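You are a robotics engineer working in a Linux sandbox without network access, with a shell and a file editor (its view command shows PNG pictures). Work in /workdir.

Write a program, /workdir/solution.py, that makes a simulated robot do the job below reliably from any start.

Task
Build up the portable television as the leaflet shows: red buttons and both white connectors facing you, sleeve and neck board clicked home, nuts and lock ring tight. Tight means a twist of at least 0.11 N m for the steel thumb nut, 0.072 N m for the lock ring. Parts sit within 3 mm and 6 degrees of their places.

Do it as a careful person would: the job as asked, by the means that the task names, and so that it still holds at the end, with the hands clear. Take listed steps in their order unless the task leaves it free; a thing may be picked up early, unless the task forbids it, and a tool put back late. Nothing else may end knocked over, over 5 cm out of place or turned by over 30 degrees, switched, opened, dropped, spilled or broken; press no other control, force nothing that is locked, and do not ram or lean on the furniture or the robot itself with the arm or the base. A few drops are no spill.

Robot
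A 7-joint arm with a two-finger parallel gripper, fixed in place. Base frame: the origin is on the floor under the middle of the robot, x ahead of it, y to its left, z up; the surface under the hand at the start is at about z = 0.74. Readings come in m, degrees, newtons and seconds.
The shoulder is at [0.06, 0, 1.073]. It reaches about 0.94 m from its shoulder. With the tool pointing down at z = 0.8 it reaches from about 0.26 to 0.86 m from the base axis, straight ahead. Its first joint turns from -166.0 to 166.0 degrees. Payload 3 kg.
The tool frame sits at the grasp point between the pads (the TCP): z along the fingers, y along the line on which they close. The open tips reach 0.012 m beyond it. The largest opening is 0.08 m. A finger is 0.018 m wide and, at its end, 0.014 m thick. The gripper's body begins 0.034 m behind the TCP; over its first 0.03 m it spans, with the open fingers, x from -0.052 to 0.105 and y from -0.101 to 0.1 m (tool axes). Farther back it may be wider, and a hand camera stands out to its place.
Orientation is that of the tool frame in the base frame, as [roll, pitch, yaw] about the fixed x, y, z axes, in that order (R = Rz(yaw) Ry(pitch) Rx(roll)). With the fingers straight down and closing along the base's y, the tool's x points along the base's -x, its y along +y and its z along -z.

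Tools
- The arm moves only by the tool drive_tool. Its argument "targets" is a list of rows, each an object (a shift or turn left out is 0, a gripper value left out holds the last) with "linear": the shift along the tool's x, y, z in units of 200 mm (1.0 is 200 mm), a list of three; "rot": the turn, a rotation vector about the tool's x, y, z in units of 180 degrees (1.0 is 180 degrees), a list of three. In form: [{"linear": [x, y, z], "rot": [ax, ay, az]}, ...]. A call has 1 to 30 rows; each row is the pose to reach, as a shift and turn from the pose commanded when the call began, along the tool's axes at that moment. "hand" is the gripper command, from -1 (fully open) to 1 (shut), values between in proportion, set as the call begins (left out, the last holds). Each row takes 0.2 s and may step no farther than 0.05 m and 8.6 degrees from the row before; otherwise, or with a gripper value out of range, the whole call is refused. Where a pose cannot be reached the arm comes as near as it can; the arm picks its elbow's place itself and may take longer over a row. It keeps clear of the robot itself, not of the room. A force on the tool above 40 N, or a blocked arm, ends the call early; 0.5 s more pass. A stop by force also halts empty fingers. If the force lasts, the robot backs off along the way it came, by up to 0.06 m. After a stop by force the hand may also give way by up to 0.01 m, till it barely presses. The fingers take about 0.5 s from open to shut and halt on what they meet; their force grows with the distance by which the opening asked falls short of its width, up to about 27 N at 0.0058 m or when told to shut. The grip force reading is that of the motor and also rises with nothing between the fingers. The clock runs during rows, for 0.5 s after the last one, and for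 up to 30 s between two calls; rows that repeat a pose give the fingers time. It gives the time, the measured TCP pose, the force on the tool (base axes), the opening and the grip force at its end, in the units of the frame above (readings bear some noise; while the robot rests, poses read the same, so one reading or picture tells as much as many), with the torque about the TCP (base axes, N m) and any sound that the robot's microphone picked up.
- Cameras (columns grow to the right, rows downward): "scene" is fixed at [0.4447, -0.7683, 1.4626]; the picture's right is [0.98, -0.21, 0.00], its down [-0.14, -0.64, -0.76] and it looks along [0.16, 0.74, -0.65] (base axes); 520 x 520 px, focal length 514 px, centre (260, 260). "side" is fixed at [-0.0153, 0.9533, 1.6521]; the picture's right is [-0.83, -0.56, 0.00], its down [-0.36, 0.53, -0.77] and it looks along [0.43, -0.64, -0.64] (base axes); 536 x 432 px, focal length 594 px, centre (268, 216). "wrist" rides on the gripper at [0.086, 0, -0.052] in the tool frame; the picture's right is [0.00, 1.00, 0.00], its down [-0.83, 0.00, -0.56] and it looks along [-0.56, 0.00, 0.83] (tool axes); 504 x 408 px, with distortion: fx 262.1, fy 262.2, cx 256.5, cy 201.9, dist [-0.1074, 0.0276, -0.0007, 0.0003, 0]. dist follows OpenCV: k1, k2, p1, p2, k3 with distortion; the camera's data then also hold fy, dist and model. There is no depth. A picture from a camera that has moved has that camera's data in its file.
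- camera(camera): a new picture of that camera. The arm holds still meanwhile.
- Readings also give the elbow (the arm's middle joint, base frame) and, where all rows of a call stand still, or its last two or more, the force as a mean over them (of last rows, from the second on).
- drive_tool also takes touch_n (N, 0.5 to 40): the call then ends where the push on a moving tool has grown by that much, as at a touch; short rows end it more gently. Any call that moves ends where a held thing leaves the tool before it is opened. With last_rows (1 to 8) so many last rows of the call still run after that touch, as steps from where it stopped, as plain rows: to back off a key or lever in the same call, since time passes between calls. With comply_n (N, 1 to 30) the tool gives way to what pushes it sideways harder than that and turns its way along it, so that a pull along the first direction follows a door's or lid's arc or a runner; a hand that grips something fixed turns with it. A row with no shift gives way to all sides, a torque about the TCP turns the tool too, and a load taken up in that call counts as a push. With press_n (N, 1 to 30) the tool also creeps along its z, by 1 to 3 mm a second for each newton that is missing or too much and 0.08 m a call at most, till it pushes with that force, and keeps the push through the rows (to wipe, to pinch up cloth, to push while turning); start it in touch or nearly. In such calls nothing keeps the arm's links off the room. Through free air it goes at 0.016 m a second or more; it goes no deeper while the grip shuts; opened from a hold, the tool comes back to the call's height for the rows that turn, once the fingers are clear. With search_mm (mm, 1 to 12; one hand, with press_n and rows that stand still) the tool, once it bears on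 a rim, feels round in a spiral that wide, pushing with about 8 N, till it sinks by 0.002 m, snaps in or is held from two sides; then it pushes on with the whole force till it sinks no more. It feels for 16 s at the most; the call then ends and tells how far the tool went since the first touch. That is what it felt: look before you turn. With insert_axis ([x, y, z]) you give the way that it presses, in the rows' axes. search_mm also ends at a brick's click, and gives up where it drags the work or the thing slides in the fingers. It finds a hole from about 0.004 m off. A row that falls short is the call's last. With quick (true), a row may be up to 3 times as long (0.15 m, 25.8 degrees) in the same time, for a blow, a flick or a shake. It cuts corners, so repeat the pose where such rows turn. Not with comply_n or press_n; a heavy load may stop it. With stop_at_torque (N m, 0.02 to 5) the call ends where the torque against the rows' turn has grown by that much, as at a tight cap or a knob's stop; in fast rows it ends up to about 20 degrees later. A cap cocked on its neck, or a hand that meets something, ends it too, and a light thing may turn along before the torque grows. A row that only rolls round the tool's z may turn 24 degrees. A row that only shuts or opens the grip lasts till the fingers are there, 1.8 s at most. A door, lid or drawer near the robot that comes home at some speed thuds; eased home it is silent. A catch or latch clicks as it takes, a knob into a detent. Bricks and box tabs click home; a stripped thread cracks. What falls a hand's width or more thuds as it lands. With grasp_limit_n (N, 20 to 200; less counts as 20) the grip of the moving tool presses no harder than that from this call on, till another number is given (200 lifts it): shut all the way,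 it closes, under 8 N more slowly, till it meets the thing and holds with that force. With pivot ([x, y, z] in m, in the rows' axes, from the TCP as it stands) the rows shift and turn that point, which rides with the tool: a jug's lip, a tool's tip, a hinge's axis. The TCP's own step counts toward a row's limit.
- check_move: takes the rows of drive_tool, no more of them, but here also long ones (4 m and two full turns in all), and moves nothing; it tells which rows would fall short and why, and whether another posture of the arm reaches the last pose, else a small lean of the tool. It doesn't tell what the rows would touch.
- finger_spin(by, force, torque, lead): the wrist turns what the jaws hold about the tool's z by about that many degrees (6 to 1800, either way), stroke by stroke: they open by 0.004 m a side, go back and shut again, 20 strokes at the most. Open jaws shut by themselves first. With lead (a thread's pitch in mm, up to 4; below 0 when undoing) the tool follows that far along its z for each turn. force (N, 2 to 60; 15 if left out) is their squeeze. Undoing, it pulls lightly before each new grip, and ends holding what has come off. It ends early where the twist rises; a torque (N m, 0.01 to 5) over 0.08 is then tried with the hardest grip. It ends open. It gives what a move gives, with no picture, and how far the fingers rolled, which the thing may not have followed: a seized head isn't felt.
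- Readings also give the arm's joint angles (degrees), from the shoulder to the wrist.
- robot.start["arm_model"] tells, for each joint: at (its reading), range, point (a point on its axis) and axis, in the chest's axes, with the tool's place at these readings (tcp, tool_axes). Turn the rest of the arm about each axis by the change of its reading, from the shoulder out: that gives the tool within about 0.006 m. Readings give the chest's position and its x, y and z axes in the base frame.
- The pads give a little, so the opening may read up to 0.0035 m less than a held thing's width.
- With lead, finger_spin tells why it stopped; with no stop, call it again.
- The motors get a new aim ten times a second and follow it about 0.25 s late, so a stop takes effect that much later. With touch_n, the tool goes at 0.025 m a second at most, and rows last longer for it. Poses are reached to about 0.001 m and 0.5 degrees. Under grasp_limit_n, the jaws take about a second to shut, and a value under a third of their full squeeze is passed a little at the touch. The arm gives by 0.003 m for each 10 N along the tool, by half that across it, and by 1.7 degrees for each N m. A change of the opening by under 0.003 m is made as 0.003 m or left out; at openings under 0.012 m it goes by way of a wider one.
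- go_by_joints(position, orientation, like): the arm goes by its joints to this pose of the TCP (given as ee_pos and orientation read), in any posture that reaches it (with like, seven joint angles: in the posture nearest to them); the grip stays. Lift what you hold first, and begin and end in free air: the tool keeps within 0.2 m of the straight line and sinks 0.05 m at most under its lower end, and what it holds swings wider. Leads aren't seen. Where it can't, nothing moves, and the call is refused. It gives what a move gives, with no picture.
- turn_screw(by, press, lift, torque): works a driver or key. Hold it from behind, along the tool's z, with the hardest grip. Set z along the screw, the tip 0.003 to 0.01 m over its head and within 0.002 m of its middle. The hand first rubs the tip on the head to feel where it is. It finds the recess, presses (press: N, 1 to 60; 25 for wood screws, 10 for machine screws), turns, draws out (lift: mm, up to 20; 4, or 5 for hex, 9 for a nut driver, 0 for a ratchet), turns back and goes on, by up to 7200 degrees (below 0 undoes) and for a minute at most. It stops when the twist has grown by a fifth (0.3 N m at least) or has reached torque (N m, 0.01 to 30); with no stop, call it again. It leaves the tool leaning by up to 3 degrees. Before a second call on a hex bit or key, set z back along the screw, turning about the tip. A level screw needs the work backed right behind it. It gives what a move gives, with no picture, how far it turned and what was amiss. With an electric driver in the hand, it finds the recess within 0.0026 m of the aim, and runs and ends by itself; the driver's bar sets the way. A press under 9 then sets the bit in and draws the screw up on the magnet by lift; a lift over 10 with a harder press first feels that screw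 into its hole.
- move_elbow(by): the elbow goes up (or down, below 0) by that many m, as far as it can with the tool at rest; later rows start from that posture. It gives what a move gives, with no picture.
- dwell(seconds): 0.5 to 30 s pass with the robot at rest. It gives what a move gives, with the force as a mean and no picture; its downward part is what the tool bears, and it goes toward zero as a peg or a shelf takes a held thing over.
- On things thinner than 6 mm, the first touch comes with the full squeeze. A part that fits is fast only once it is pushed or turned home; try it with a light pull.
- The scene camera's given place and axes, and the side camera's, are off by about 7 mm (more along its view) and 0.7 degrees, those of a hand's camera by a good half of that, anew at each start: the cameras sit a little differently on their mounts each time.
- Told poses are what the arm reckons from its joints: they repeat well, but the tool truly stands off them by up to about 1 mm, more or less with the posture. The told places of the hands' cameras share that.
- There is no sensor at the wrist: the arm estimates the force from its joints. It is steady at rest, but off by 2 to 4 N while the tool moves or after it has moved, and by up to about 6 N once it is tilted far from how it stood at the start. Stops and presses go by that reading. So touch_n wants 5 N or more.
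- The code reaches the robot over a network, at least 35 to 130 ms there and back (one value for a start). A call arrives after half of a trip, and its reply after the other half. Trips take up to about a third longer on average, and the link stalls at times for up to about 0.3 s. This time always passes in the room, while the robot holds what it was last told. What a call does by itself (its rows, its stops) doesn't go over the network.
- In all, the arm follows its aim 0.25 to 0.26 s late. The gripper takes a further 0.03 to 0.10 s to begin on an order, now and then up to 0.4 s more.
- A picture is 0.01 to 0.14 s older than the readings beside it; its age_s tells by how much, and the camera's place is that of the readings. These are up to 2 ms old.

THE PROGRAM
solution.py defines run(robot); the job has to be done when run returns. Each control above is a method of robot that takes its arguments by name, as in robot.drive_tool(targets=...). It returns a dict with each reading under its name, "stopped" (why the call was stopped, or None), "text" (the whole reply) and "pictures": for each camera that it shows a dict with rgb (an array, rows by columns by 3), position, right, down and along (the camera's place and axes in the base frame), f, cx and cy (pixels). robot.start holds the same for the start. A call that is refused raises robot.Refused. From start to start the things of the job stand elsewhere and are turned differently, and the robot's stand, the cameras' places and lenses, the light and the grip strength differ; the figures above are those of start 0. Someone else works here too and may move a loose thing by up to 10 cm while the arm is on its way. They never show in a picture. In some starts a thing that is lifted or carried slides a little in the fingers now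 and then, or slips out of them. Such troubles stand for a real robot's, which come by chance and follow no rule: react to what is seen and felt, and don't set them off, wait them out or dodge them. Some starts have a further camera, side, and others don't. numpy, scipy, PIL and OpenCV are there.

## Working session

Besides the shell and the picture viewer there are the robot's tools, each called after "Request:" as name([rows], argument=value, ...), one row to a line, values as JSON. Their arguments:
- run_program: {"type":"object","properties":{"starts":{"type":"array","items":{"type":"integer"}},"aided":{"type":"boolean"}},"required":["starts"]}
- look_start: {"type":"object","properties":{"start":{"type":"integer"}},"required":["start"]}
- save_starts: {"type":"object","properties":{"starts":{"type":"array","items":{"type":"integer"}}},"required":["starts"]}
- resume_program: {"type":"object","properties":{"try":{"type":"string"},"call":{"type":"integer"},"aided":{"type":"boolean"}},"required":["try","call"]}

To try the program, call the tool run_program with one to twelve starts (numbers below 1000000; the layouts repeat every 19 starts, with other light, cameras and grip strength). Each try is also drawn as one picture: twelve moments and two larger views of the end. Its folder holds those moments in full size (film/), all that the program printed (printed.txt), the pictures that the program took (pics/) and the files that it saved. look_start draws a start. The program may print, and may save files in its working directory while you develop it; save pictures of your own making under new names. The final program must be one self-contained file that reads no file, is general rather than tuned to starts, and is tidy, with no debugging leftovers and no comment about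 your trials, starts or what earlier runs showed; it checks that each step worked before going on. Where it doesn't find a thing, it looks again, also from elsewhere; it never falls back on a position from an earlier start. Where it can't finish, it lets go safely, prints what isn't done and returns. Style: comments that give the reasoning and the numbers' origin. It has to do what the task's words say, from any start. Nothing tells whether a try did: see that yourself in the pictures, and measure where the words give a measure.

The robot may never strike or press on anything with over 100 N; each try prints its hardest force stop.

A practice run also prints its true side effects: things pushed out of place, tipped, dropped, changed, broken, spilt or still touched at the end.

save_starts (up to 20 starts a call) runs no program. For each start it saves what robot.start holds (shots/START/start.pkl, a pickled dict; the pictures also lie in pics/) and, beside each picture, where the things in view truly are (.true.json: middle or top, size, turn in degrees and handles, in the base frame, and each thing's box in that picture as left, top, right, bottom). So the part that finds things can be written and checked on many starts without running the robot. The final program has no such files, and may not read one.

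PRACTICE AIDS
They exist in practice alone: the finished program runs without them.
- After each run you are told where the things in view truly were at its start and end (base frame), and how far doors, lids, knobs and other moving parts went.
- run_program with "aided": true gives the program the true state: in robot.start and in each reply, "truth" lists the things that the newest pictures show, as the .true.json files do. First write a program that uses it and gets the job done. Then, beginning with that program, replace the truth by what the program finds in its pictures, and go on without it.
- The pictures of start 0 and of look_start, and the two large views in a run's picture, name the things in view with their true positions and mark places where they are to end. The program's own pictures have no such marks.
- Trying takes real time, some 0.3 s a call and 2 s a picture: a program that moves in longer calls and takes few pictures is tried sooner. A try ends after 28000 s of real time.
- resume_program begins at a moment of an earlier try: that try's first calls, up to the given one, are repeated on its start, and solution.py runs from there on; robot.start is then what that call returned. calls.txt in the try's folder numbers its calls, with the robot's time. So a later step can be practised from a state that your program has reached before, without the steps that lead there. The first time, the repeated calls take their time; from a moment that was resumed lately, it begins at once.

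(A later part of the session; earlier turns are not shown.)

Request:
run_program(starts=[599984,599986,599988,599991,599995,599997,599999,700000,700001,700004,700007,700013])

```text
start 599984: the program ran to its end; ended at 1102 s after 700 calls; force stops 0; side effects: none; picture: runs/064_start599984/film.png
truly, at the start (base frame, m): oval speaker middle [0.934, 0.037, 0.754], turned -17.0 degrees; button board middle [0.711, -0.37, 0.768], turned -90.0 degrees; degaussing loop middle [0.533, 0.208, 0.744], turned -56.0 degrees; deflection yoke middle [0.76, 0.195, 0.766], turned 46.0 degrees; yoke clamp middle [0.786, -0.418, 0.745], turned 41.0 degrees; purity ring middle [0.635, -0.41, 0.761], turned -90.0 degrees; purity ring middle [0.555, -0.34, 0.761], turned -90.0 degrees; four-pole ring middle [0.555, -0.48, 0.761], turned -90.0 degrees; four-pole ring middle [0.635, -0.34, 0.761], turned -90.0 degrees; six-pole ring middle [0.555, -0.41, 0.761], turned -90.0 degrees; six-pole ring middle [0.635, -0.48, 0.761], turned -90.0 degrees; steel thumb nut middle [0.745, 0.112, 0.748], turned -80.0 degrees; steel thumb nut middle [0.785, -0.218, 0.748], turned 165.0 degrees; magnet sleeve middle [0.465, -0.341, 0.755], turned -4.0 degrees; lock ring middle [0.675, -0.539, 0.745], turned 105.0 degrees; neck board middle [0.816, -0.023, 0.751], turned 44.0 degrees
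truly, at the end (base frame, m): oval speaker middle [0.626, -0.224, 0.766], turned -90.0 degrees; button board middle [0.529, -0.08, 0.764], turned -90.0 degrees; degaussing loop middle [0.625, -0.08, 0.784], turned -90.0 degrees; deflection yoke middle [0.625, -0.08, 0.888], turned -89.0 degrees; yoke clamp middle [0.625, -0.083, 0.907], turned -89.0 degrees; purity ring middle [0.625, -0.08, 0.92], turned -90.0 degrees; purity ring middle [0.625, -0.08, 0.922], turned -90.0 degrees; four-pole ring middle [0.625, -0.079, 0.925], turned -90.0 degrees; four-pole ring middle [0.625, -0.08, 0.928], turned -90.0 degrees; six-pole ring middle [0.625, -0.08, 0.933], turned -90.0 degrees; six-pole ring middle [0.625, -0.08, 0.931], turned -90.0 degrees; steel thumb nut middle [0.675, -0.225, 0.762], turned -51.0 degrees; steel thumb nut middle [0.575, -0.225, 0.762], turned -130.0 degrees; magnet sleeve middle [0.625, -0.08, 0.929], turned 102.0 degrees; lock ring middle [0.625, -0.08, 0.94], turned 53.0 degrees; neck board middle [0.625, -0.08, 0.973], turned -90.0 degrees
The television is built up.

start 599986: the program ran to its end; ended at 1033 s after 673 calls; force stops 0; side effects: none; picture: runs/064_start599986/film.png
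truly, at the start (base frame, m): oval speaker middle [0.694, 0.32, 0.754], turned 165.0 degrees; button board middle [0.711, -0.27, 0.768], turned -90.0 degrees; degaussing loop middle [0.539, 0.321, 0.744], turned 82.0 degrees; deflection yoke middle [0.828, 0.239, 0.766], turned 165.0 degrees; yoke clamp middle [0.365, -0.234, 0.745], turned 117.0 degrees; purity ring middle [0.635, -0.31, 0.761], turned -90.0 degrees; purity ring middle [0.555, -0.24, 0.761], turned -90.0 degrees; four-pole ring middle [0.555, -0.38, 0.761], turned -90.0 degrees; four-pole ring middle [0.634, -0.24, 0.761], turned -93.0 degrees; six-pole ring middle [0.554, -0.31, 0.761], turned -92.0 degrees; six-pole ring middle [0.635, -0.38, 0.761], turned -90.0 degrees; steel thumb nut middle [0.773, 0.079, 0.748], turned -135.0 degrees; steel thumb nut middle [0.584, -0.441, 0.748], turned -151.0 degrees; magnet sleeve middle [0.763, -0.398, 0.755], turned -84.0 degrees; lock ring middle [0.487, -0.439, 0.745], turned -4.0 degrees; neck board middle [0.439, -0.052, 0.751], turned 61.0 degrees
truly, at the end (base frame, m): oval speaker middle [0.626, -0.125, 0.766], turned -90.0 degrees; button board middle [0.529, 0.02, 0.764], turned -90.0 degrees; degaussing loop middle [0.625, 0.019, 0.784], turned 90.0 degrees; deflection yoke middle [0.626, 0.019, 0.888], turned -90.0 degrees; yoke clamp middle [0.626, 0.015, 0.907], turned -91.0 degrees; purity ring middle [0.625, 0.019, 0.92], turned -90.0 degrees; purity ring middle [0.625, 0.019, 0.922], turned -90.0 degrees; four-pole ring middle [0.626, 0.019, 0.928], turned -90.0 degrees; four-pole ring middle [0.625, 0.019, 0.925], turned -90.0 degrees; six-pole ring middle [0.626, 0.02, 0.933], turned -89.0 degrees; six-pole ring middle [0.625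, 0.02, 0.931], turned -89.0 degrees; steel thumb nut middle [0.575, -0.126, 0.762], turned -17.0 degrees; steel thumb nut middle [0.675, -0.126, 0.762], turned -121.0 degrees; magnet sleeve middle [0.625, 0.019, 0.929], turned 156.0 degrees; lock ring middle [0.625, 0.019, 0.94], turned 94.0 degrees; neck board middle [0.625, 0.019, 0.973], turned -90.0 degrees
The television is built up.

start 599988: the program ran to its end; ended at 1067 s after 687 calls; force stops 0; side effects: none; picture: runs/064_start599988/film.png
truly, at the start (base frame, m): oval speaker middle [0.919, 0.053, 0.754], turned -166.0 degrees; button board middle [0.711, -0.37, 0.768], turned -90.0 degrees; degaussing loop middle [0.531, 0.168, 0.744], turned -95.0 degrees; deflection yoke middle [0.747, 0.208, 0.766], turned -166.0 degrees; yoke clamp middle [0.778, -0.287, 0.745], turned -78.0 degrees; purity ring middle [0.635, -0.41, 0.761], turned -90.0 degrees; purity ring middle [0.555, -0.34, 0.761], turned -90.0 degrees; four-pole ring middle [0.555, -0.48, 0.761], turned -90.0 degrees; four-pole ring middle [0.635, -0.34, 0.761], turned -90.0 degrees; six-pole ring middle [0.555, -0.41, 0.761], turned -90.0 degrees; six-pole ring middle [0.635, -0.48, 0.761], turned -90.0 degrees; steel thumb nut middle [0.474, -0.24, 0.748], turned -157.0 degrees; steel thumb nut middle [0.776, -0.142, 0.748], turned -161.0 degrees; magnet sleeve middle [0.788, -0.45, 0.755], turned -110.0 degrees; lock ring middle [0.61, -0.564, 0.745], turned 23.0 degrees; neck board middle [0.824, 0.061, 0.751], turned 180.0 degrees
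truly, at the end (base frame, m): oval speaker middle [0.624, -0.225, 0.766], turned 90.0 degrees; button board middle [0.529, -0.081, 0.764], turned -90.0 degrees; degaussing loop middle [0.626, -0.081, 0.784], turned -91.0 degrees; deflection yoke middle [0.625, -0.081, 0.888], turned -90.0 degrees; yoke clamp middle [0.626, -0.086, 0.907], turned -91.0 degrees; purity ring middle [0.625, -0.081, 0.92], turned -90.0 degrees; purity ring middle [0.625, -0.081, 0.922], turned -89.0 degrees; four-pole ring middle [0.625, -0.081, 0.925], turned -90.0 degrees; four-pole ring middle [0.625, -0.081, 0.928], turned -90.0 degrees; six-pole ring middle [0.625, -0.081, 0.933], turned -90.0 degrees; six-pole ring middle [0.625, -0.081, 0.931], turned -90.0 degrees; steel thumb nut middle [0.674, -0.226, 0.762], turned -81.0 degrees; steel thumb nut middle [0.574, -0.226, 0.762], turned -97.0 degrees; magnet sleeve middle [0.625, -0.081, 0.929], turned -169.0 degrees; lock ring middle [0.625, -0.081, 0.94], turned 124.0 degrees; neck board middle [0.625, -0.081, 0.973], turned -90.0 degrees
The television is built up.

start 599991: the program ran to its end; ended at 1080 s after 702 calls; force stops 0; side effects: none; picture: runs/064_start599991/film.png
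truly, at the start (base frame, m): oval speaker middle [0.939, 0.079, 0.754], turned 168.0 degrees; button board middle [0.711, -0.37, 0.768], turned -90.0 degrees; degaussing loop middle [0.577, 0.163, 0.744], turned 79.0 degrees; deflection yoke middle [0.748, 0.255, 0.766], turned -90.0 degrees; yoke clamp middle [0.616, -0.545, 0.745], turned 90.0 degrees; purity ring middle [0.635, -0.41, 0.761], turned -90.0 degrees; purity ring middle [0.555, -0.34, 0.761], turned -90.0 degrees; four-pole ring middle [0.555, -0.48, 0.761], turned -90.0 degrees; four-pole ring middle [0.635, -0.34, 0.761], turned -90.0 degrees; six-pole ring middle [0.555, -0.41, 0.761], turned -90.0 degrees; six-pole ring middle [0.635, -0.48, 0.761], turned -90.0 degrees; steel thumb nut middle [0.766, -0.29, 0.748], turned -111.0 degrees; steel thumb nut middle [0.769, -0.356, 0.748], turned -6.0 degrees; magnet sleeve middle [0.792, -0.429, 0.755], turned -93.0 degrees; lock ring middle [0.752, -0.543, 0.745], turned -83.0 degrees; neck board middle [0.834, 0.033, 0.751], turned 139.0 degrees
truly, at the end (base frame, m): oval speaker middle [0.625, -0.224, 0.766], turned 90.0 degrees; button board middle [0.529, -0.08, 0.764], turned -90.0 degrees; degaussing loop middle [0.624, -0.081, 0.784], turned 89.0 degrees; deflection yoke middle [0.625, -0.08, 0.888], turned -91.0 degrees; yoke clamp middle [0.624, -0.084, 0.907], turned -90.0 degrees; purity ring middle [0.625, -0.08, 0.92], turned -90.0 degrees; purity ring middle [0.625, -0.08, 0.922], turned -90.0 degrees; four-pole ring middle [0.625, -0.08, 0.925], turned -90.0 degrees; four-pole ring middle [0.625, -0.08, 0.928], turned -90.0 degrees; six-pole ring middle [0.625, -0.08, 0.933], turned -90.0 degrees; six-pole ring middle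 [0.625, -0.08, 0.931], turned -90.0 degrees; steel thumb nut middle [0.575, -0.225, 0.762], turned -50.0 degrees; steel thumb nut middle [0.675, -0.225, 0.762], turned 71.0 degrees; magnet sleeve middle [0.625, -0.08, 0.929], turned -167.0 degrees; lock ring middle [0.625, -0.08, 0.94], turned -104.0 degrees; neck board middle [0.625, -0.08, 0.973], turned -90.0 degrees
The television is built up.

start 599995: the program ran to its end; ended at 1118 s after 688 calls; force stops 0; side effects: none; picture: runs/064_start599995/film.png
truly, at the start (base frame, m): oval speaker middle [0.751, 0.256, 0.754], turned 86.0 degrees; button board middle [0.711, -0.27, 0.768], turned -90.0 degrees; degaussing loop middle [0.515, 0.308, 0.744], turned 104.0 degrees; deflection yoke middle [0.753, 0.406, 0.766], turned -62.0 degrees; yoke clamp middle [0.36, -0.25, 0.745], turned -103.0 degrees; purity ring middle [0.635, -0.31, 0.761], turned -90.0 degrees; purity ring middle [0.555, -0.24, 0.761], turned -90.0 degrees; four-pole ring middle [0.555, -0.38, 0.761], turned -90.0 degrees; four-pole ring middle [0.635, -0.24, 0.761], turned -90.0 degrees; six-pole ring middle [0.555, -0.31, 0.761], turned -90.0 degrees; six-pole ring middle [0.635, -0.38, 0.761], turned -90.0 degrees; steel thumb nut middle [0.443, 0.021, 0.748], turned -56.0 degrees; steel thumb nut middle [0.755, -0.142, 0.748], turned 69.0 degrees; magnet sleeve middle [0.815, -0.441, 0.755], turned 159.0 degrees; lock ring middle [0.434, -0.399, 0.745], turned 92.0 degrees; neck board middle [0.907, 0.126, 0.751], turned 142.0 degrees
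truly, at the end (base frame, m): oval speaker middle [0.625, -0.124, 0.766], turned 90.0 degrees; button board middle [0.529, 0.021, 0.764], turned -90.0 degrees; degaussing loop middle [0.624, 0.021, 0.784], turned 90.0 degrees; deflection yoke middle [0.626, 0.021, 0.888], turned -90.0 degrees; yoke clamp middle [0.625, 0.017, 0.907], turned -91.0 degrees; purity ring middle [0.625, 0.02, 0.92], turned -90.0 degrees; purity ring middle [0.626, 0.02, 0.922], turned -90.0 degrees; four-pole ring middle [0.626, 0.02, 0.925], turned -90.0 degrees; four-pole ring middle [0.626, 0.02, 0.928], turned -90.0 degrees; six-pole ring middle [0.626, 0.02, 0.933], turned -90.0 degrees; six-pole ring middle [0.626, 0.02, 0.931], turned -90.0 degrees; steel thumb nut middle [0.675, -0.125, 0.762], turned -17.0 degrees; steel thumb nut middle [0.575, -0.124, 0.762], turned 147.0 degrees; magnet sleeve middle [0.625, 0.021, 0.929], turned 114.0 degrees; lock ring middle [0.625, 0.021, 0.94], turned -167.0 degrees; neck board middle [0.625, 0.021, 0.973], turned -90.0 degrees
The television is built up.

start 599997: the program ran to its end; ended at 1194 s after 772 calls; force stops 0; side effects: none; picture: runs/064_start599997/film.png
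truly, at the start (base frame, m): oval speaker middle [0.879, 0.045, 0.754], turned 13.0 degrees; button board middle [0.711, -0.37, 0.768], turned -90.0 degrees; degaussing loop middle [0.436, 0.155, 0.744], turned -166.0 degrees; deflection yoke middle [0.828, 0.192, 0.766], turned -102.0 degrees; yoke clamp middle [0.44, -0.424, 0.745], turned 118.0 degrees; purity ring middle [0.634, -0.409, 0.761], turned -82.0 degrees; purity ring middle [0.555, -0.34, 0.761], turned -90.0 degrees; four-pole ring middle [0.555, -0.48, 0.761], turned -90.0 degrees; four-pole ring middle [0.635, -0.34, 0.761], turned -90.0 degrees; six-pole ring middle [0.555, -0.41, 0.761], turned -90.0 degrees; six-pole ring middle [0.635, -0.48, 0.761], turned -90.0 degrees; steel thumb nut middle [0.8, -0.15, 0.748], turned 41.0 degrees; steel thumb nut middle [0.481, -0.263, 0.748], turned 126.0 degrees; magnet sleeve middle [0.793, -0.249, 0.755], turned -18.0 degrees; lock ring middle [0.699, -0.547, 0.745], turned 149.0 degrees; neck board middle [0.771, -0.089, 0.751], turned 163.0 degrees
truly, at the end (base frame, m): oval speaker middle [0.625, -0.225, 0.766], turned 90.0 degrees; button board middle [0.529, -0.08, 0.764], turned -90.0 degrees; degaussing loop middle [0.624, -0.08, 0.784], turned 90.0 degrees; deflection yoke middle [0.626, -0.08, 0.888], turned -91.0 degrees; yoke clamp middle [0.625, -0.084, 0.907], turned -91.0 degrees; purity ring middle [0.625, -0.08, 0.92], turned -90.0 degrees; purity ring middle [0.625, -0.08, 0.922], turned -90.0 degrees; four-pole ring middle [0.625, -0.08, 0.928], turned -90.0 degrees; four-pole ring middle [0.625, -0.08, 0.925], turned -90.0 degrees; six-pole ring middle [0.625, -0.08, 0.933], turned -90.0 degrees; six-pole ring middle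 [0.625, -0.08, 0.931], turned -90.0 degrees; steel thumb nut middle [0.575, -0.225, 0.762], turned 163.0 degrees; steel thumb nut middle [0.675, -0.225, 0.762], turned -160.0 degrees; magnet sleeve middle [0.625, -0.08, 0.929], turned 86.0 degrees; lock ring middle [0.625, -0.08, 0.94], turned 114.0 degrees; neck board middle [0.625, -0.08, 0.973], turned -90.0 degrees
degaussing loop: it slipped from the fingers
The television is built up.

start 599999: the program ran to its end; ended at 1222 s after 752 calls; force stops 0; side effects: none; picture: runs/064_start599999/film.png
truly, at the start (base frame, m): oval speaker middle [0.842, 0.145, 0.754], turned -78.0 degrees; button board middle [0.711, -0.27, 0.768], turned -90.0 degrees; degaussing loop middle [0.474, 0.279, 0.744], turned -51.0 degrees; deflection yoke middle [0.836, 0.374, 0.766], turned -2.0 degrees; yoke clamp middle [0.844, 0.056, 0.745], turned -89.0 degrees; purity ring middle [0.634, -0.309, 0.761], turned -95.0 degrees; purity ring middle [0.555, -0.24, 0.761], turned -90.0 degrees; four-pole ring middle [0.555, -0.38, 0.761], turned -90.0 degrees; four-pole ring middle [0.635, -0.24, 0.761], turned -90.0 degrees; six-pole ring middle [0.555, -0.31, 0.761], turned -90.0 degrees; six-pole ring middle [0.635, -0.38, 0.761], turned -90.0 degrees; steel thumb nut middle [0.752, -0.03, 0.748], turned 116.0 degrees; steel thumb nut middle [0.594, -0.197, 0.748], turned 108.0 degrees; magnet sleeve middle [0.785, -0.362, 0.755], turned 24.0 degrees; lock ring middle [0.772, -0.454, 0.745], turned -113.0 degrees; neck board middle [0.728, 0.237, 0.751], turned 1.0 degrees
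truly, at the end (base frame, m): oval speaker middle [0.625, -0.124, 0.766], turned -90.0 degrees; button board middle [0.529, 0.021, 0.764], turned -90.0 degrees; degaussing loop middle [0.624, 0.021, 0.784], turned -90.0 degrees; deflection yoke middle [0.625, 0.021, 0.888], turned -89.0 degrees; yoke clamp middle [0.624, 0.018, 0.907], turned -90.0 degrees; purity ring middle [0.625, 0.021, 0.92], turned -90.0 degrees; purity ring middle [0.625, 0.021, 0.922], turned -90.0 degrees; four-pole ring middle [0.625, 0.021, 0.925], turned -90.0 degrees; four-pole ring middle [0.625, 0.021, 0.928], turned -90.0 degrees; six-pole ring middle [0.625, 0.02, 0.933], turned -91.0 degrees; six-pole ring middle [0.625, 0.02, 0.931], turned -91.0 degrees; steel thumb nut middle [0.575, -0.124, 0.762], turned 164.0 degrees; steel thumb nut middle [0.675, -0.124, 0.762], turned 113.0 degrees; magnet sleeve middle [0.625, 0.021, 0.929], turned 111.0 degrees; lock ring middle [0.625, 0.021, 0.94], turned -177.0 degrees; neck board middle [0.625, 0.021, 0.973], turned -90.0 degrees
sleeve: it is not where it was
The television is built up.

start 700000: the program ran to its end; ended at 1169 s after 720 calls; force stops 0; side effects: none; picture: runs/064_start700000/film.png
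truly, at the start (base frame, m): oval speaker middle [0.934, 0.036, 0.754], turned -17.0 degrees; button board middle [0.711, -0.37, 0.768], turned -90.0 degrees; degaussing loop middle [0.533, 0.208, 0.744], turned -56.0 degrees; deflection yoke middle [0.76, 0.194, 0.766], turned 46.0 degrees; yoke clamp middle [0.786, -0.418, 0.745], turned 41.0 degrees; purity ring middle [0.635, -0.41, 0.761], turned -90.0 degrees; purity ring middle [0.555, -0.34, 0.761], turned -90.0 degrees; four-pole ring middle [0.555, -0.48, 0.761], turned -90.0 degrees; four-pole ring middle [0.635, -0.34, 0.761], turned -90.0 degrees; six-pole ring middle [0.555, -0.41, 0.761], turned -90.0 degrees; six-pole ring middle [0.635, -0.48, 0.761], turned -90.0 degrees; steel thumb nut middle [0.745, 0.112, 0.748], turned -80.0 degrees; steel thumb nut middle [0.785, -0.218, 0.748], turned 165.0 degrees; magnet sleeve middle [0.465, -0.341, 0.755], turned -4.0 degrees; lock ring middle [0.674, -0.54, 0.745], turned 105.0 degrees; neck board middle [0.816, -0.023, 0.751], turned 44.0 degrees
truly, at the end (base frame, m): oval speaker middle [0.626, -0.225, 0.766], turned -90.0 degrees; button board middle [0.529, -0.08, 0.764], turned -90.0 degrees; degaussing loop middle [0.624, -0.081, 0.784], turned -90.0 degrees; deflection yoke middle [0.626, -0.08, 0.888], turned -90.0 degrees; yoke clamp middle [0.626, -0.083, 0.907], turned -90.0 degrees; purity ring middle [0.625, -0.08, 0.92], turned -90.0 degrees; purity ring middle [0.625, -0.08, 0.922], turned -90.0 degrees; four-pole ring middle [0.626, -0.08, 0.925], turned -90.0 degrees; four-pole ring middle [0.626, -0.08, 0.928], turned -90.0 degrees; six-pole ring middle [0.626, -0.08, 0.933], turned -90.0 degrees; six-pole ring middle [0.626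, -0.08, 0.931], turned -90.0 degrees; steel thumb nut middle [0.575, -0.225, 0.762], turned -53.0 degrees; steel thumb nut middle [0.675, -0.225, 0.762], turned -119.0 degrees; magnet sleeve middle [0.625, -0.08, 0.929], turned 103.0 degrees; lock ring middle [0.625, -0.08, 0.94], turned 54.0 degrees; neck board middle [0.625, -0.08, 0.973], turned -90.0 degrees
The television is built up.

start 700001: the program ran to its end; ended at 1176 s after 733 calls; force stops 0; side effects: none; picture: runs/064_start700001/film.png
truly, at the start (base frame, m): oval speaker middle [0.776, 0.258, 0.754], turned 2.0 degrees; button board middle [0.711, -0.17, 0.768], turned -90.0 degrees; degaussing loop middle [0.552, 0.379, 0.744], turned -13.0 degrees; deflection yoke middle [0.887, 0.215, 0.766], turned -38.0 degrees; yoke clamp middle [0.781, -0.04, 0.745], turned -66.0 degrees; purity ring middle [0.635, -0.21, 0.761], turned -90.0 degrees; purity ring middle [0.555, -0.14, 0.761], turned -90.0 degrees; four-pole ring middle [0.555, -0.28, 0.761], turned -90.0 degrees; four-pole ring middle [0.635, -0.14, 0.761], turned -90.0 degrees; six-pole ring middle [0.555, -0.21, 0.761], turned -90.0 degrees; six-pole ring middle [0.635, -0.28, 0.761], turned -90.0 degrees; steel thumb nut middle [0.784, -0.235, 0.748], turned -13.0 degrees; steel thumb nut middle [0.803, 0.161, 0.748], turned 172.0 degrees; magnet sleeve middle [0.629, -0.35, 0.755], turned 52.0 degrees; lock ring middle [0.449, -0.325, 0.745], turned -74.0 degrees; neck board middle [0.792, 0.385, 0.751], turned 80.0 degrees
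truly, at the end (base frame, m): oval speaker middle [0.624, -0.025, 0.766], turned 90.0 degrees; button board middle [0.529, 0.12, 0.764], turned -90.0 degrees; degaussing loop middle [0.624, 0.119, 0.784], turned -90.0 degrees; deflection yoke middle [0.625, 0.12, 0.888], turned -90.0 degrees; yoke clamp middle [0.625, 0.116, 0.907], turned -91.0 degrees; purity ring middle [0.625, 0.12, 0.92], turned -90.0 degrees; purity ring middle [0.625, 0.12, 0.922], turned -90.0 degrees; four-pole ring middle [0.625, 0.12, 0.928], turned -90.0 degrees; four-pole ring middle [0.625, 0.12, 0.925], turned -90.0 degrees; six-pole ring middle [0.625, 0.12, 0.933], turned -90.0 degrees; six-pole ring middle [0.625, 0.12, 0.931], turned -90.0 degrees; steel thumb nut middle [0.674, -0.026, 0.762], turned 61.0 degrees; steel thumb nut middle [0.574, -0.025, 0.762], turned -84.0 degrees; magnet sleeve middle [0.625, 0.12, 0.929], turned 142.0 degrees; lock ring middle [0.625, 0.12, 0.94], turned 12.0 degrees; neck board middle [0.625, 0.12, 0.973], turned -90.0 degrees
speaker: it is not where it was
The television is built up.

start 700004: the program ran to its end; ended at 1087 s after 694 calls; force stops 0; side effects: none; picture: runs/064_start700004/film.png
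truly, at the start (base frame, m): oval speaker middle [0.919, 0.054, 0.754], turned -166.0 degrees; button board middle [0.711, -0.37, 0.768], turned -90.0 degrees; degaussing loop middle [0.531, 0.168, 0.744], turned -95.0 degrees; deflection yoke middle [0.747, 0.209, 0.766], turned -166.0 degrees; yoke clamp middle [0.778, -0.287, 0.745], turned -78.0 degrees; purity ring middle [0.635, -0.41, 0.761], turned -90.0 degrees; purity ring middle [0.555, -0.34, 0.761], turned -90.0 degrees; four-pole ring middle [0.555, -0.48, 0.761], turned -90.0 degrees; four-pole ring middle [0.635, -0.34, 0.761], turned -90.0 degrees; six-pole ring middle [0.555, -0.41, 0.761], turned -90.0 degrees; six-pole ring middle [0.635, -0.48, 0.761], turned -90.0 degrees; steel thumb nut middle [0.474, -0.24, 0.748], turned -157.0 degrees; steel thumb nut middle [0.776, -0.142, 0.748], turned -161.0 degrees; magnet sleeve middle [0.789, -0.45, 0.755], turned -110.0 degrees; lock ring middle [0.611, -0.563, 0.745], turned 23.0 degrees; neck board middle [0.824, 0.061, 0.751], turned 180.0 degrees
truly, at the end (base frame, m): oval speaker middle [0.625, -0.225, 0.766], turned 90.0 degrees; button board middle [0.529, -0.079, 0.764], turned -90.0 degrees; degaussing loop middle [0.624, -0.08, 0.784], turned -90.0 degrees; deflection yoke middle [0.625, -0.08, 0.888], turned -90.0 degrees; yoke clamp middle [0.625, -0.084, 0.907], turned -90.0 degrees; purity ring middle [0.625, -0.08, 0.92], turned -90.0 degrees; purity ring middle [0.625, -0.08, 0.922], turned -90.0 degrees; four-pole ring middle [0.625, -0.08, 0.925], turned -90.0 degrees; four-pole ring middle [0.625, -0.08, 0.928], turned -90.0 degrees; six-pole ring middle [0.625, -0.08, 0.933], turned -90.0 degrees; six-pole ring middle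 [0.625, -0.08, 0.931], turned -90.0 degrees; steel thumb nut middle [0.675, -0.225, 0.762], turned -80.0 degrees; steel thumb nut middle [0.575, -0.225, 0.762], turned -101.0 degrees; magnet sleeve middle [0.625, -0.08, 0.929], turned -168.0 degrees; lock ring middle [0.625, -0.08, 0.94], turned 124.0 degrees; neck board middle [0.625, -0.08, 0.973], turned -90.0 degrees
The television is built up.

start 700007: the program ran to its end; ended at 1507 s after 930 calls; force stops 0; side effects: none; picture: runs/064_start700007/film.png
truly, at the start (base frame, m): oval speaker middle [0.939, 0.078, 0.754], turned 168.0 degrees; button board middle [0.711, -0.37, 0.768], turned -90.0 degrees; degaussing loop middle [0.577, 0.163, 0.744], turned 79.0 degrees; deflection yoke middle [0.748, 0.255, 0.766], turned -90.0 degrees; yoke clamp middle [0.615, -0.545, 0.745], turned 90.0 degrees; purity ring middle [0.635, -0.41, 0.761], turned -90.0 degrees; purity ring middle [0.555, -0.34, 0.761], turned -90.0 degrees; four-pole ring middle [0.555, -0.48, 0.761], turned -90.0 degrees; four-pole ring middle [0.635, -0.34, 0.761], turned -90.0 degrees; six-pole ring middle [0.555, -0.41, 0.761], turned -90.0 degrees; six-pole ring middle [0.635, -0.48, 0.761], turned -90.0 degrees; steel thumb nut middle [0.766, -0.29, 0.748], turned -111.0 degrees; steel thumb nut middle [0.769, -0.356, 0.748], turned -6.0 degrees; magnet sleeve middle [0.792, -0.429, 0.755], turned -93.0 degrees; lock ring middle [0.752, -0.543, 0.745], turned -83.0 degrees; neck board middle [0.834, 0.032, 0.751], turned 139.0 degrees
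truly, at the end (base frame, m): oval speaker middle [0.625, -0.224, 0.766], turned 90.0 degrees; button board middle [0.529, -0.08, 0.764], turned -90.0 degrees; degaussing loop middle [0.627, -0.08, 0.784], turned 89.0 degrees; deflection yoke middle [0.625, -0.081, 0.888], turned -92.0 degrees; yoke clamp middle [0.625, -0.085, 0.907], turned -91.0 degrees; purity ring middle [0.625, -0.08, 0.922], turned -90.0 degrees; purity ring middle [0.625, -0.08, 0.92], turned -90.0 degrees; four-pole ring middle [0.625, -0.08, 0.928], turned -90.0 degrees; four-pole ring middle [0.625, -0.08, 0.925], turned -90.0 degrees; six-pole ring middle [0.625, -0.08, 0.933], turned -90.0 degrees; six-pole ring middle [0.625, -0.08, 0.931], turned -90.0 degrees; steel thumb nut middle [0.675, -0.225, 0.762], turned -49.0 degrees; steel thumb nut middle [0.575, -0.225, 0.762], turned 72.0 degrees; magnet sleeve middle [0.625, -0.08, 0.929], turned -178.0 degrees; lock ring middle [0.625, -0.08, 0.94], turned -100.0 degrees; neck board middle [0.625, -0.08, 0.973], turned -90.0 degrees
degaussing loop: it is not down on the lugs
degaussing loop: it is not down on the lugs
The television is built up.

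start 700013: the program ran to its end; ended at 1205 s after 763 calls; force stops 1, the hardest at 40 N; side effects: none; picture: runs/064_start700013/film.png
truly, at the start (base frame, m): oval speaker middle [0.879, 0.045, 0.754], turned 13.0 degrees; button board middle [0.711, -0.37, 0.768], turned -90.0 degrees; degaussing loop middle [0.436, 0.155, 0.744], turned -166.0 degrees; deflection yoke middle [0.828, 0.193, 0.766], turned -102.0 degrees; yoke clamp middle [0.44, -0.424, 0.745], turned 118.0 degrees; purity ring middle [0.634, -0.409, 0.761], turned -82.0 degrees; purity ring middle [0.555, -0.34, 0.761], turned -90.0 degrees; four-pole ring middle [0.555, -0.48, 0.761], turned -90.0 degrees; four-pole ring middle [0.635, -0.34, 0.761], turned -90.0 degrees; six-pole ring middle [0.555, -0.41, 0.761], turned -90.0 degrees; six-pole ring middle [0.635, -0.48, 0.761], turned -90.0 degrees; steel thumb nut middle [0.8, -0.149, 0.748], turned 41.0 degrees; steel thumb nut middle [0.481, -0.263, 0.748], turned 126.0 degrees; magnet sleeve middle [0.794, -0.249, 0.755], turned -18.0 degrees; lock ring middle [0.699, -0.547, 0.745], turned 149.0 degrees; neck board middle [0.771, -0.089, 0.751], turned 163.0 degrees
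truly, at the end (base frame, m): oval speaker middle [0.625, -0.224, 0.766], turned 90.0 degrees; button board middle [0.529, -0.08, 0.764], turned -90.0 degrees; degaussing loop middle [0.624, -0.08, 0.784], turned 90.0 degrees; deflection yoke middle [0.626, -0.08, 0.888], turned -90.0 degrees; yoke clamp middle [0.625, -0.083, 0.907], turned -90.0 degrees; purity ring middle [0.625, -0.08, 0.92], turned -90.0 degrees; purity ring middle [0.625, -0.08, 0.922], turned -91.0 degrees; four-pole ring middle [0.625, -0.079, 0.925], turned -90.0 degrees; four-pole ring middle [0.625, -0.079, 0.928], turned -90.0 degrees; six-pole ring middle [0.625, -0.079, 0.933], turned -90.0 degrees; six-pole ring middle [0.625, -0.079, 0.931], turned -90.0 degrees; steel thumb nut middle [0.575, -0.224, 0.762], turned 148.0 degrees; steel thumb nut middle [0.675, -0.225, 0.762], turned -159.0 degrees; magnet sleeve middle [0.625, -0.08, 0.929], turned 80.0 degrees; lock ring middle [0.625, -0.08, 0.94], turned 136.0 degrees; neck board middle [0.625, -0.08, 0.973], turned -90.0 degrees
degaussing loop: the arm met something
The television is built up.
```

```bash
cd /workdir
for d in runs/063_* runs/064_*; do cmp -s solution.py $d/solution.py || echo DIFFERS $d; done; echo compared $(ls -d runs/063_* runs/064_* | wc -l)
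grep -n -E "open\(|pickle|truth|CONFIG|/workdir|^import|^from" solution.py; grep -n "print(" solution.py
for d in runs/063_* runs/064_*; do grep -v "built up" $d/printed.txt | sed "s|^|${d#runs/}: |"; done; cat runs/06[34]_*/printed.txt | grep -c "built up"
```

```text
compared 24
16:import contextlib
17:import functools
18:import itertools
20:import cv2
21:import numpy as np
22:from scipy.spatial.transform import Rotation
1490:                    print(f"{part.name}: {trouble}")
1504:    print("Not done: " + ", ".join(left) if left else "The television is built up.")
063_start599985: neck board: it slipped from the fingers
063_start599987: neck board: it has slid in the fingers
063_start599990: speaker: the arm met something
063_start599992: yoke: it slipped from the fingers
063_start599993: sleeve: it is not where it was
063_start599996: speaker: it is not where it was
063_start599998: yoke: it is not where it was
064_start599997: degaussing loop: it slipped from the fingers
064_start599999: sleeve: it is not where it was
064_start700001: speaker: it is not where it was
064_start700007: degaussing loop: it is not down on the lugs
064_start700007: degaussing loop: it is not down on the lugs
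064_start700013: degaussing loop: the arm met something
24
```

View /workdir/runs/064_start700007/film.png

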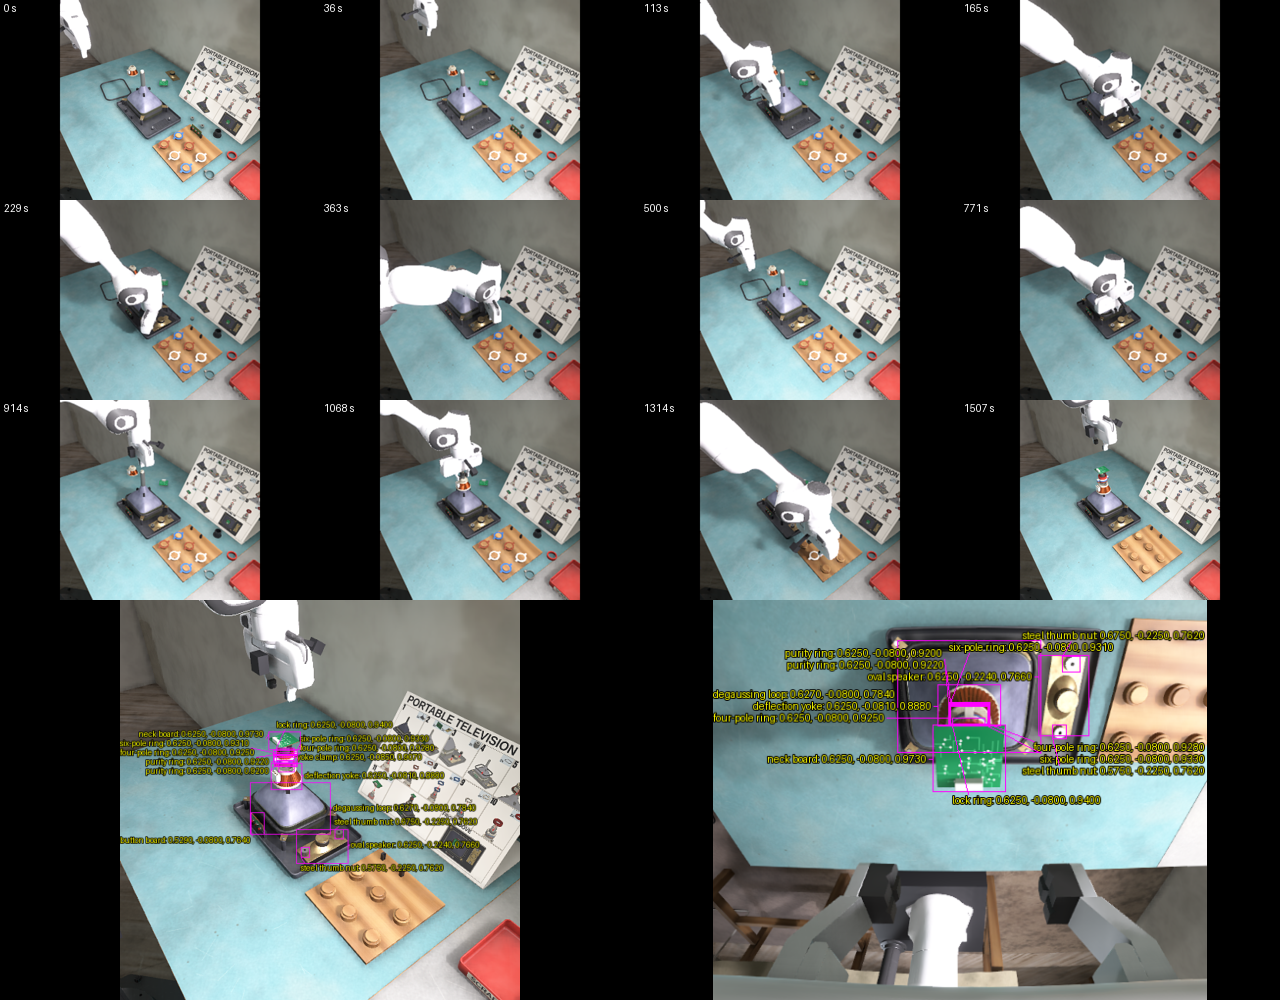

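View /workdir/runs/064_start700013/film.png

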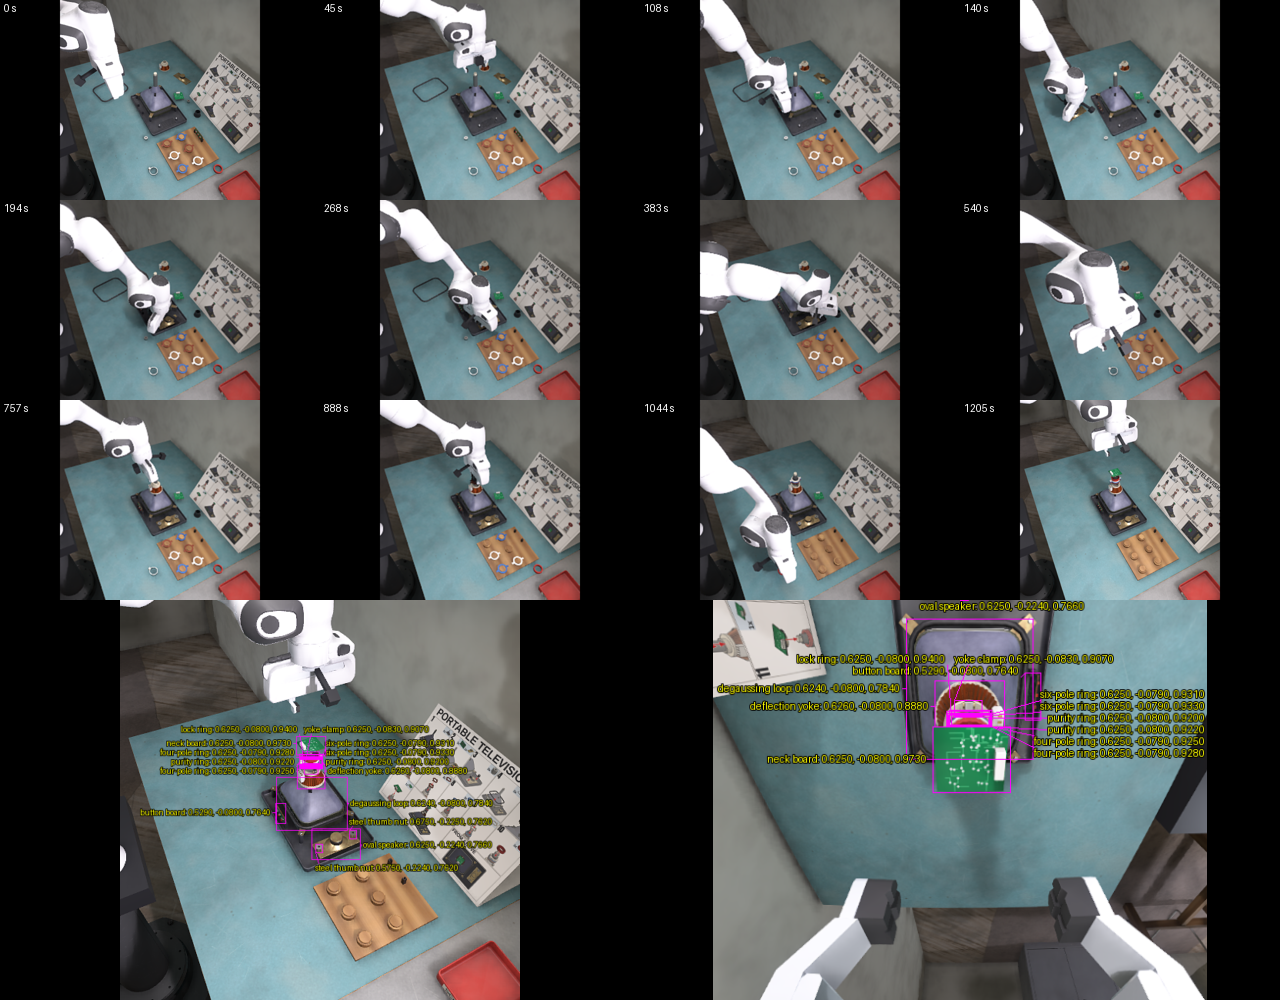

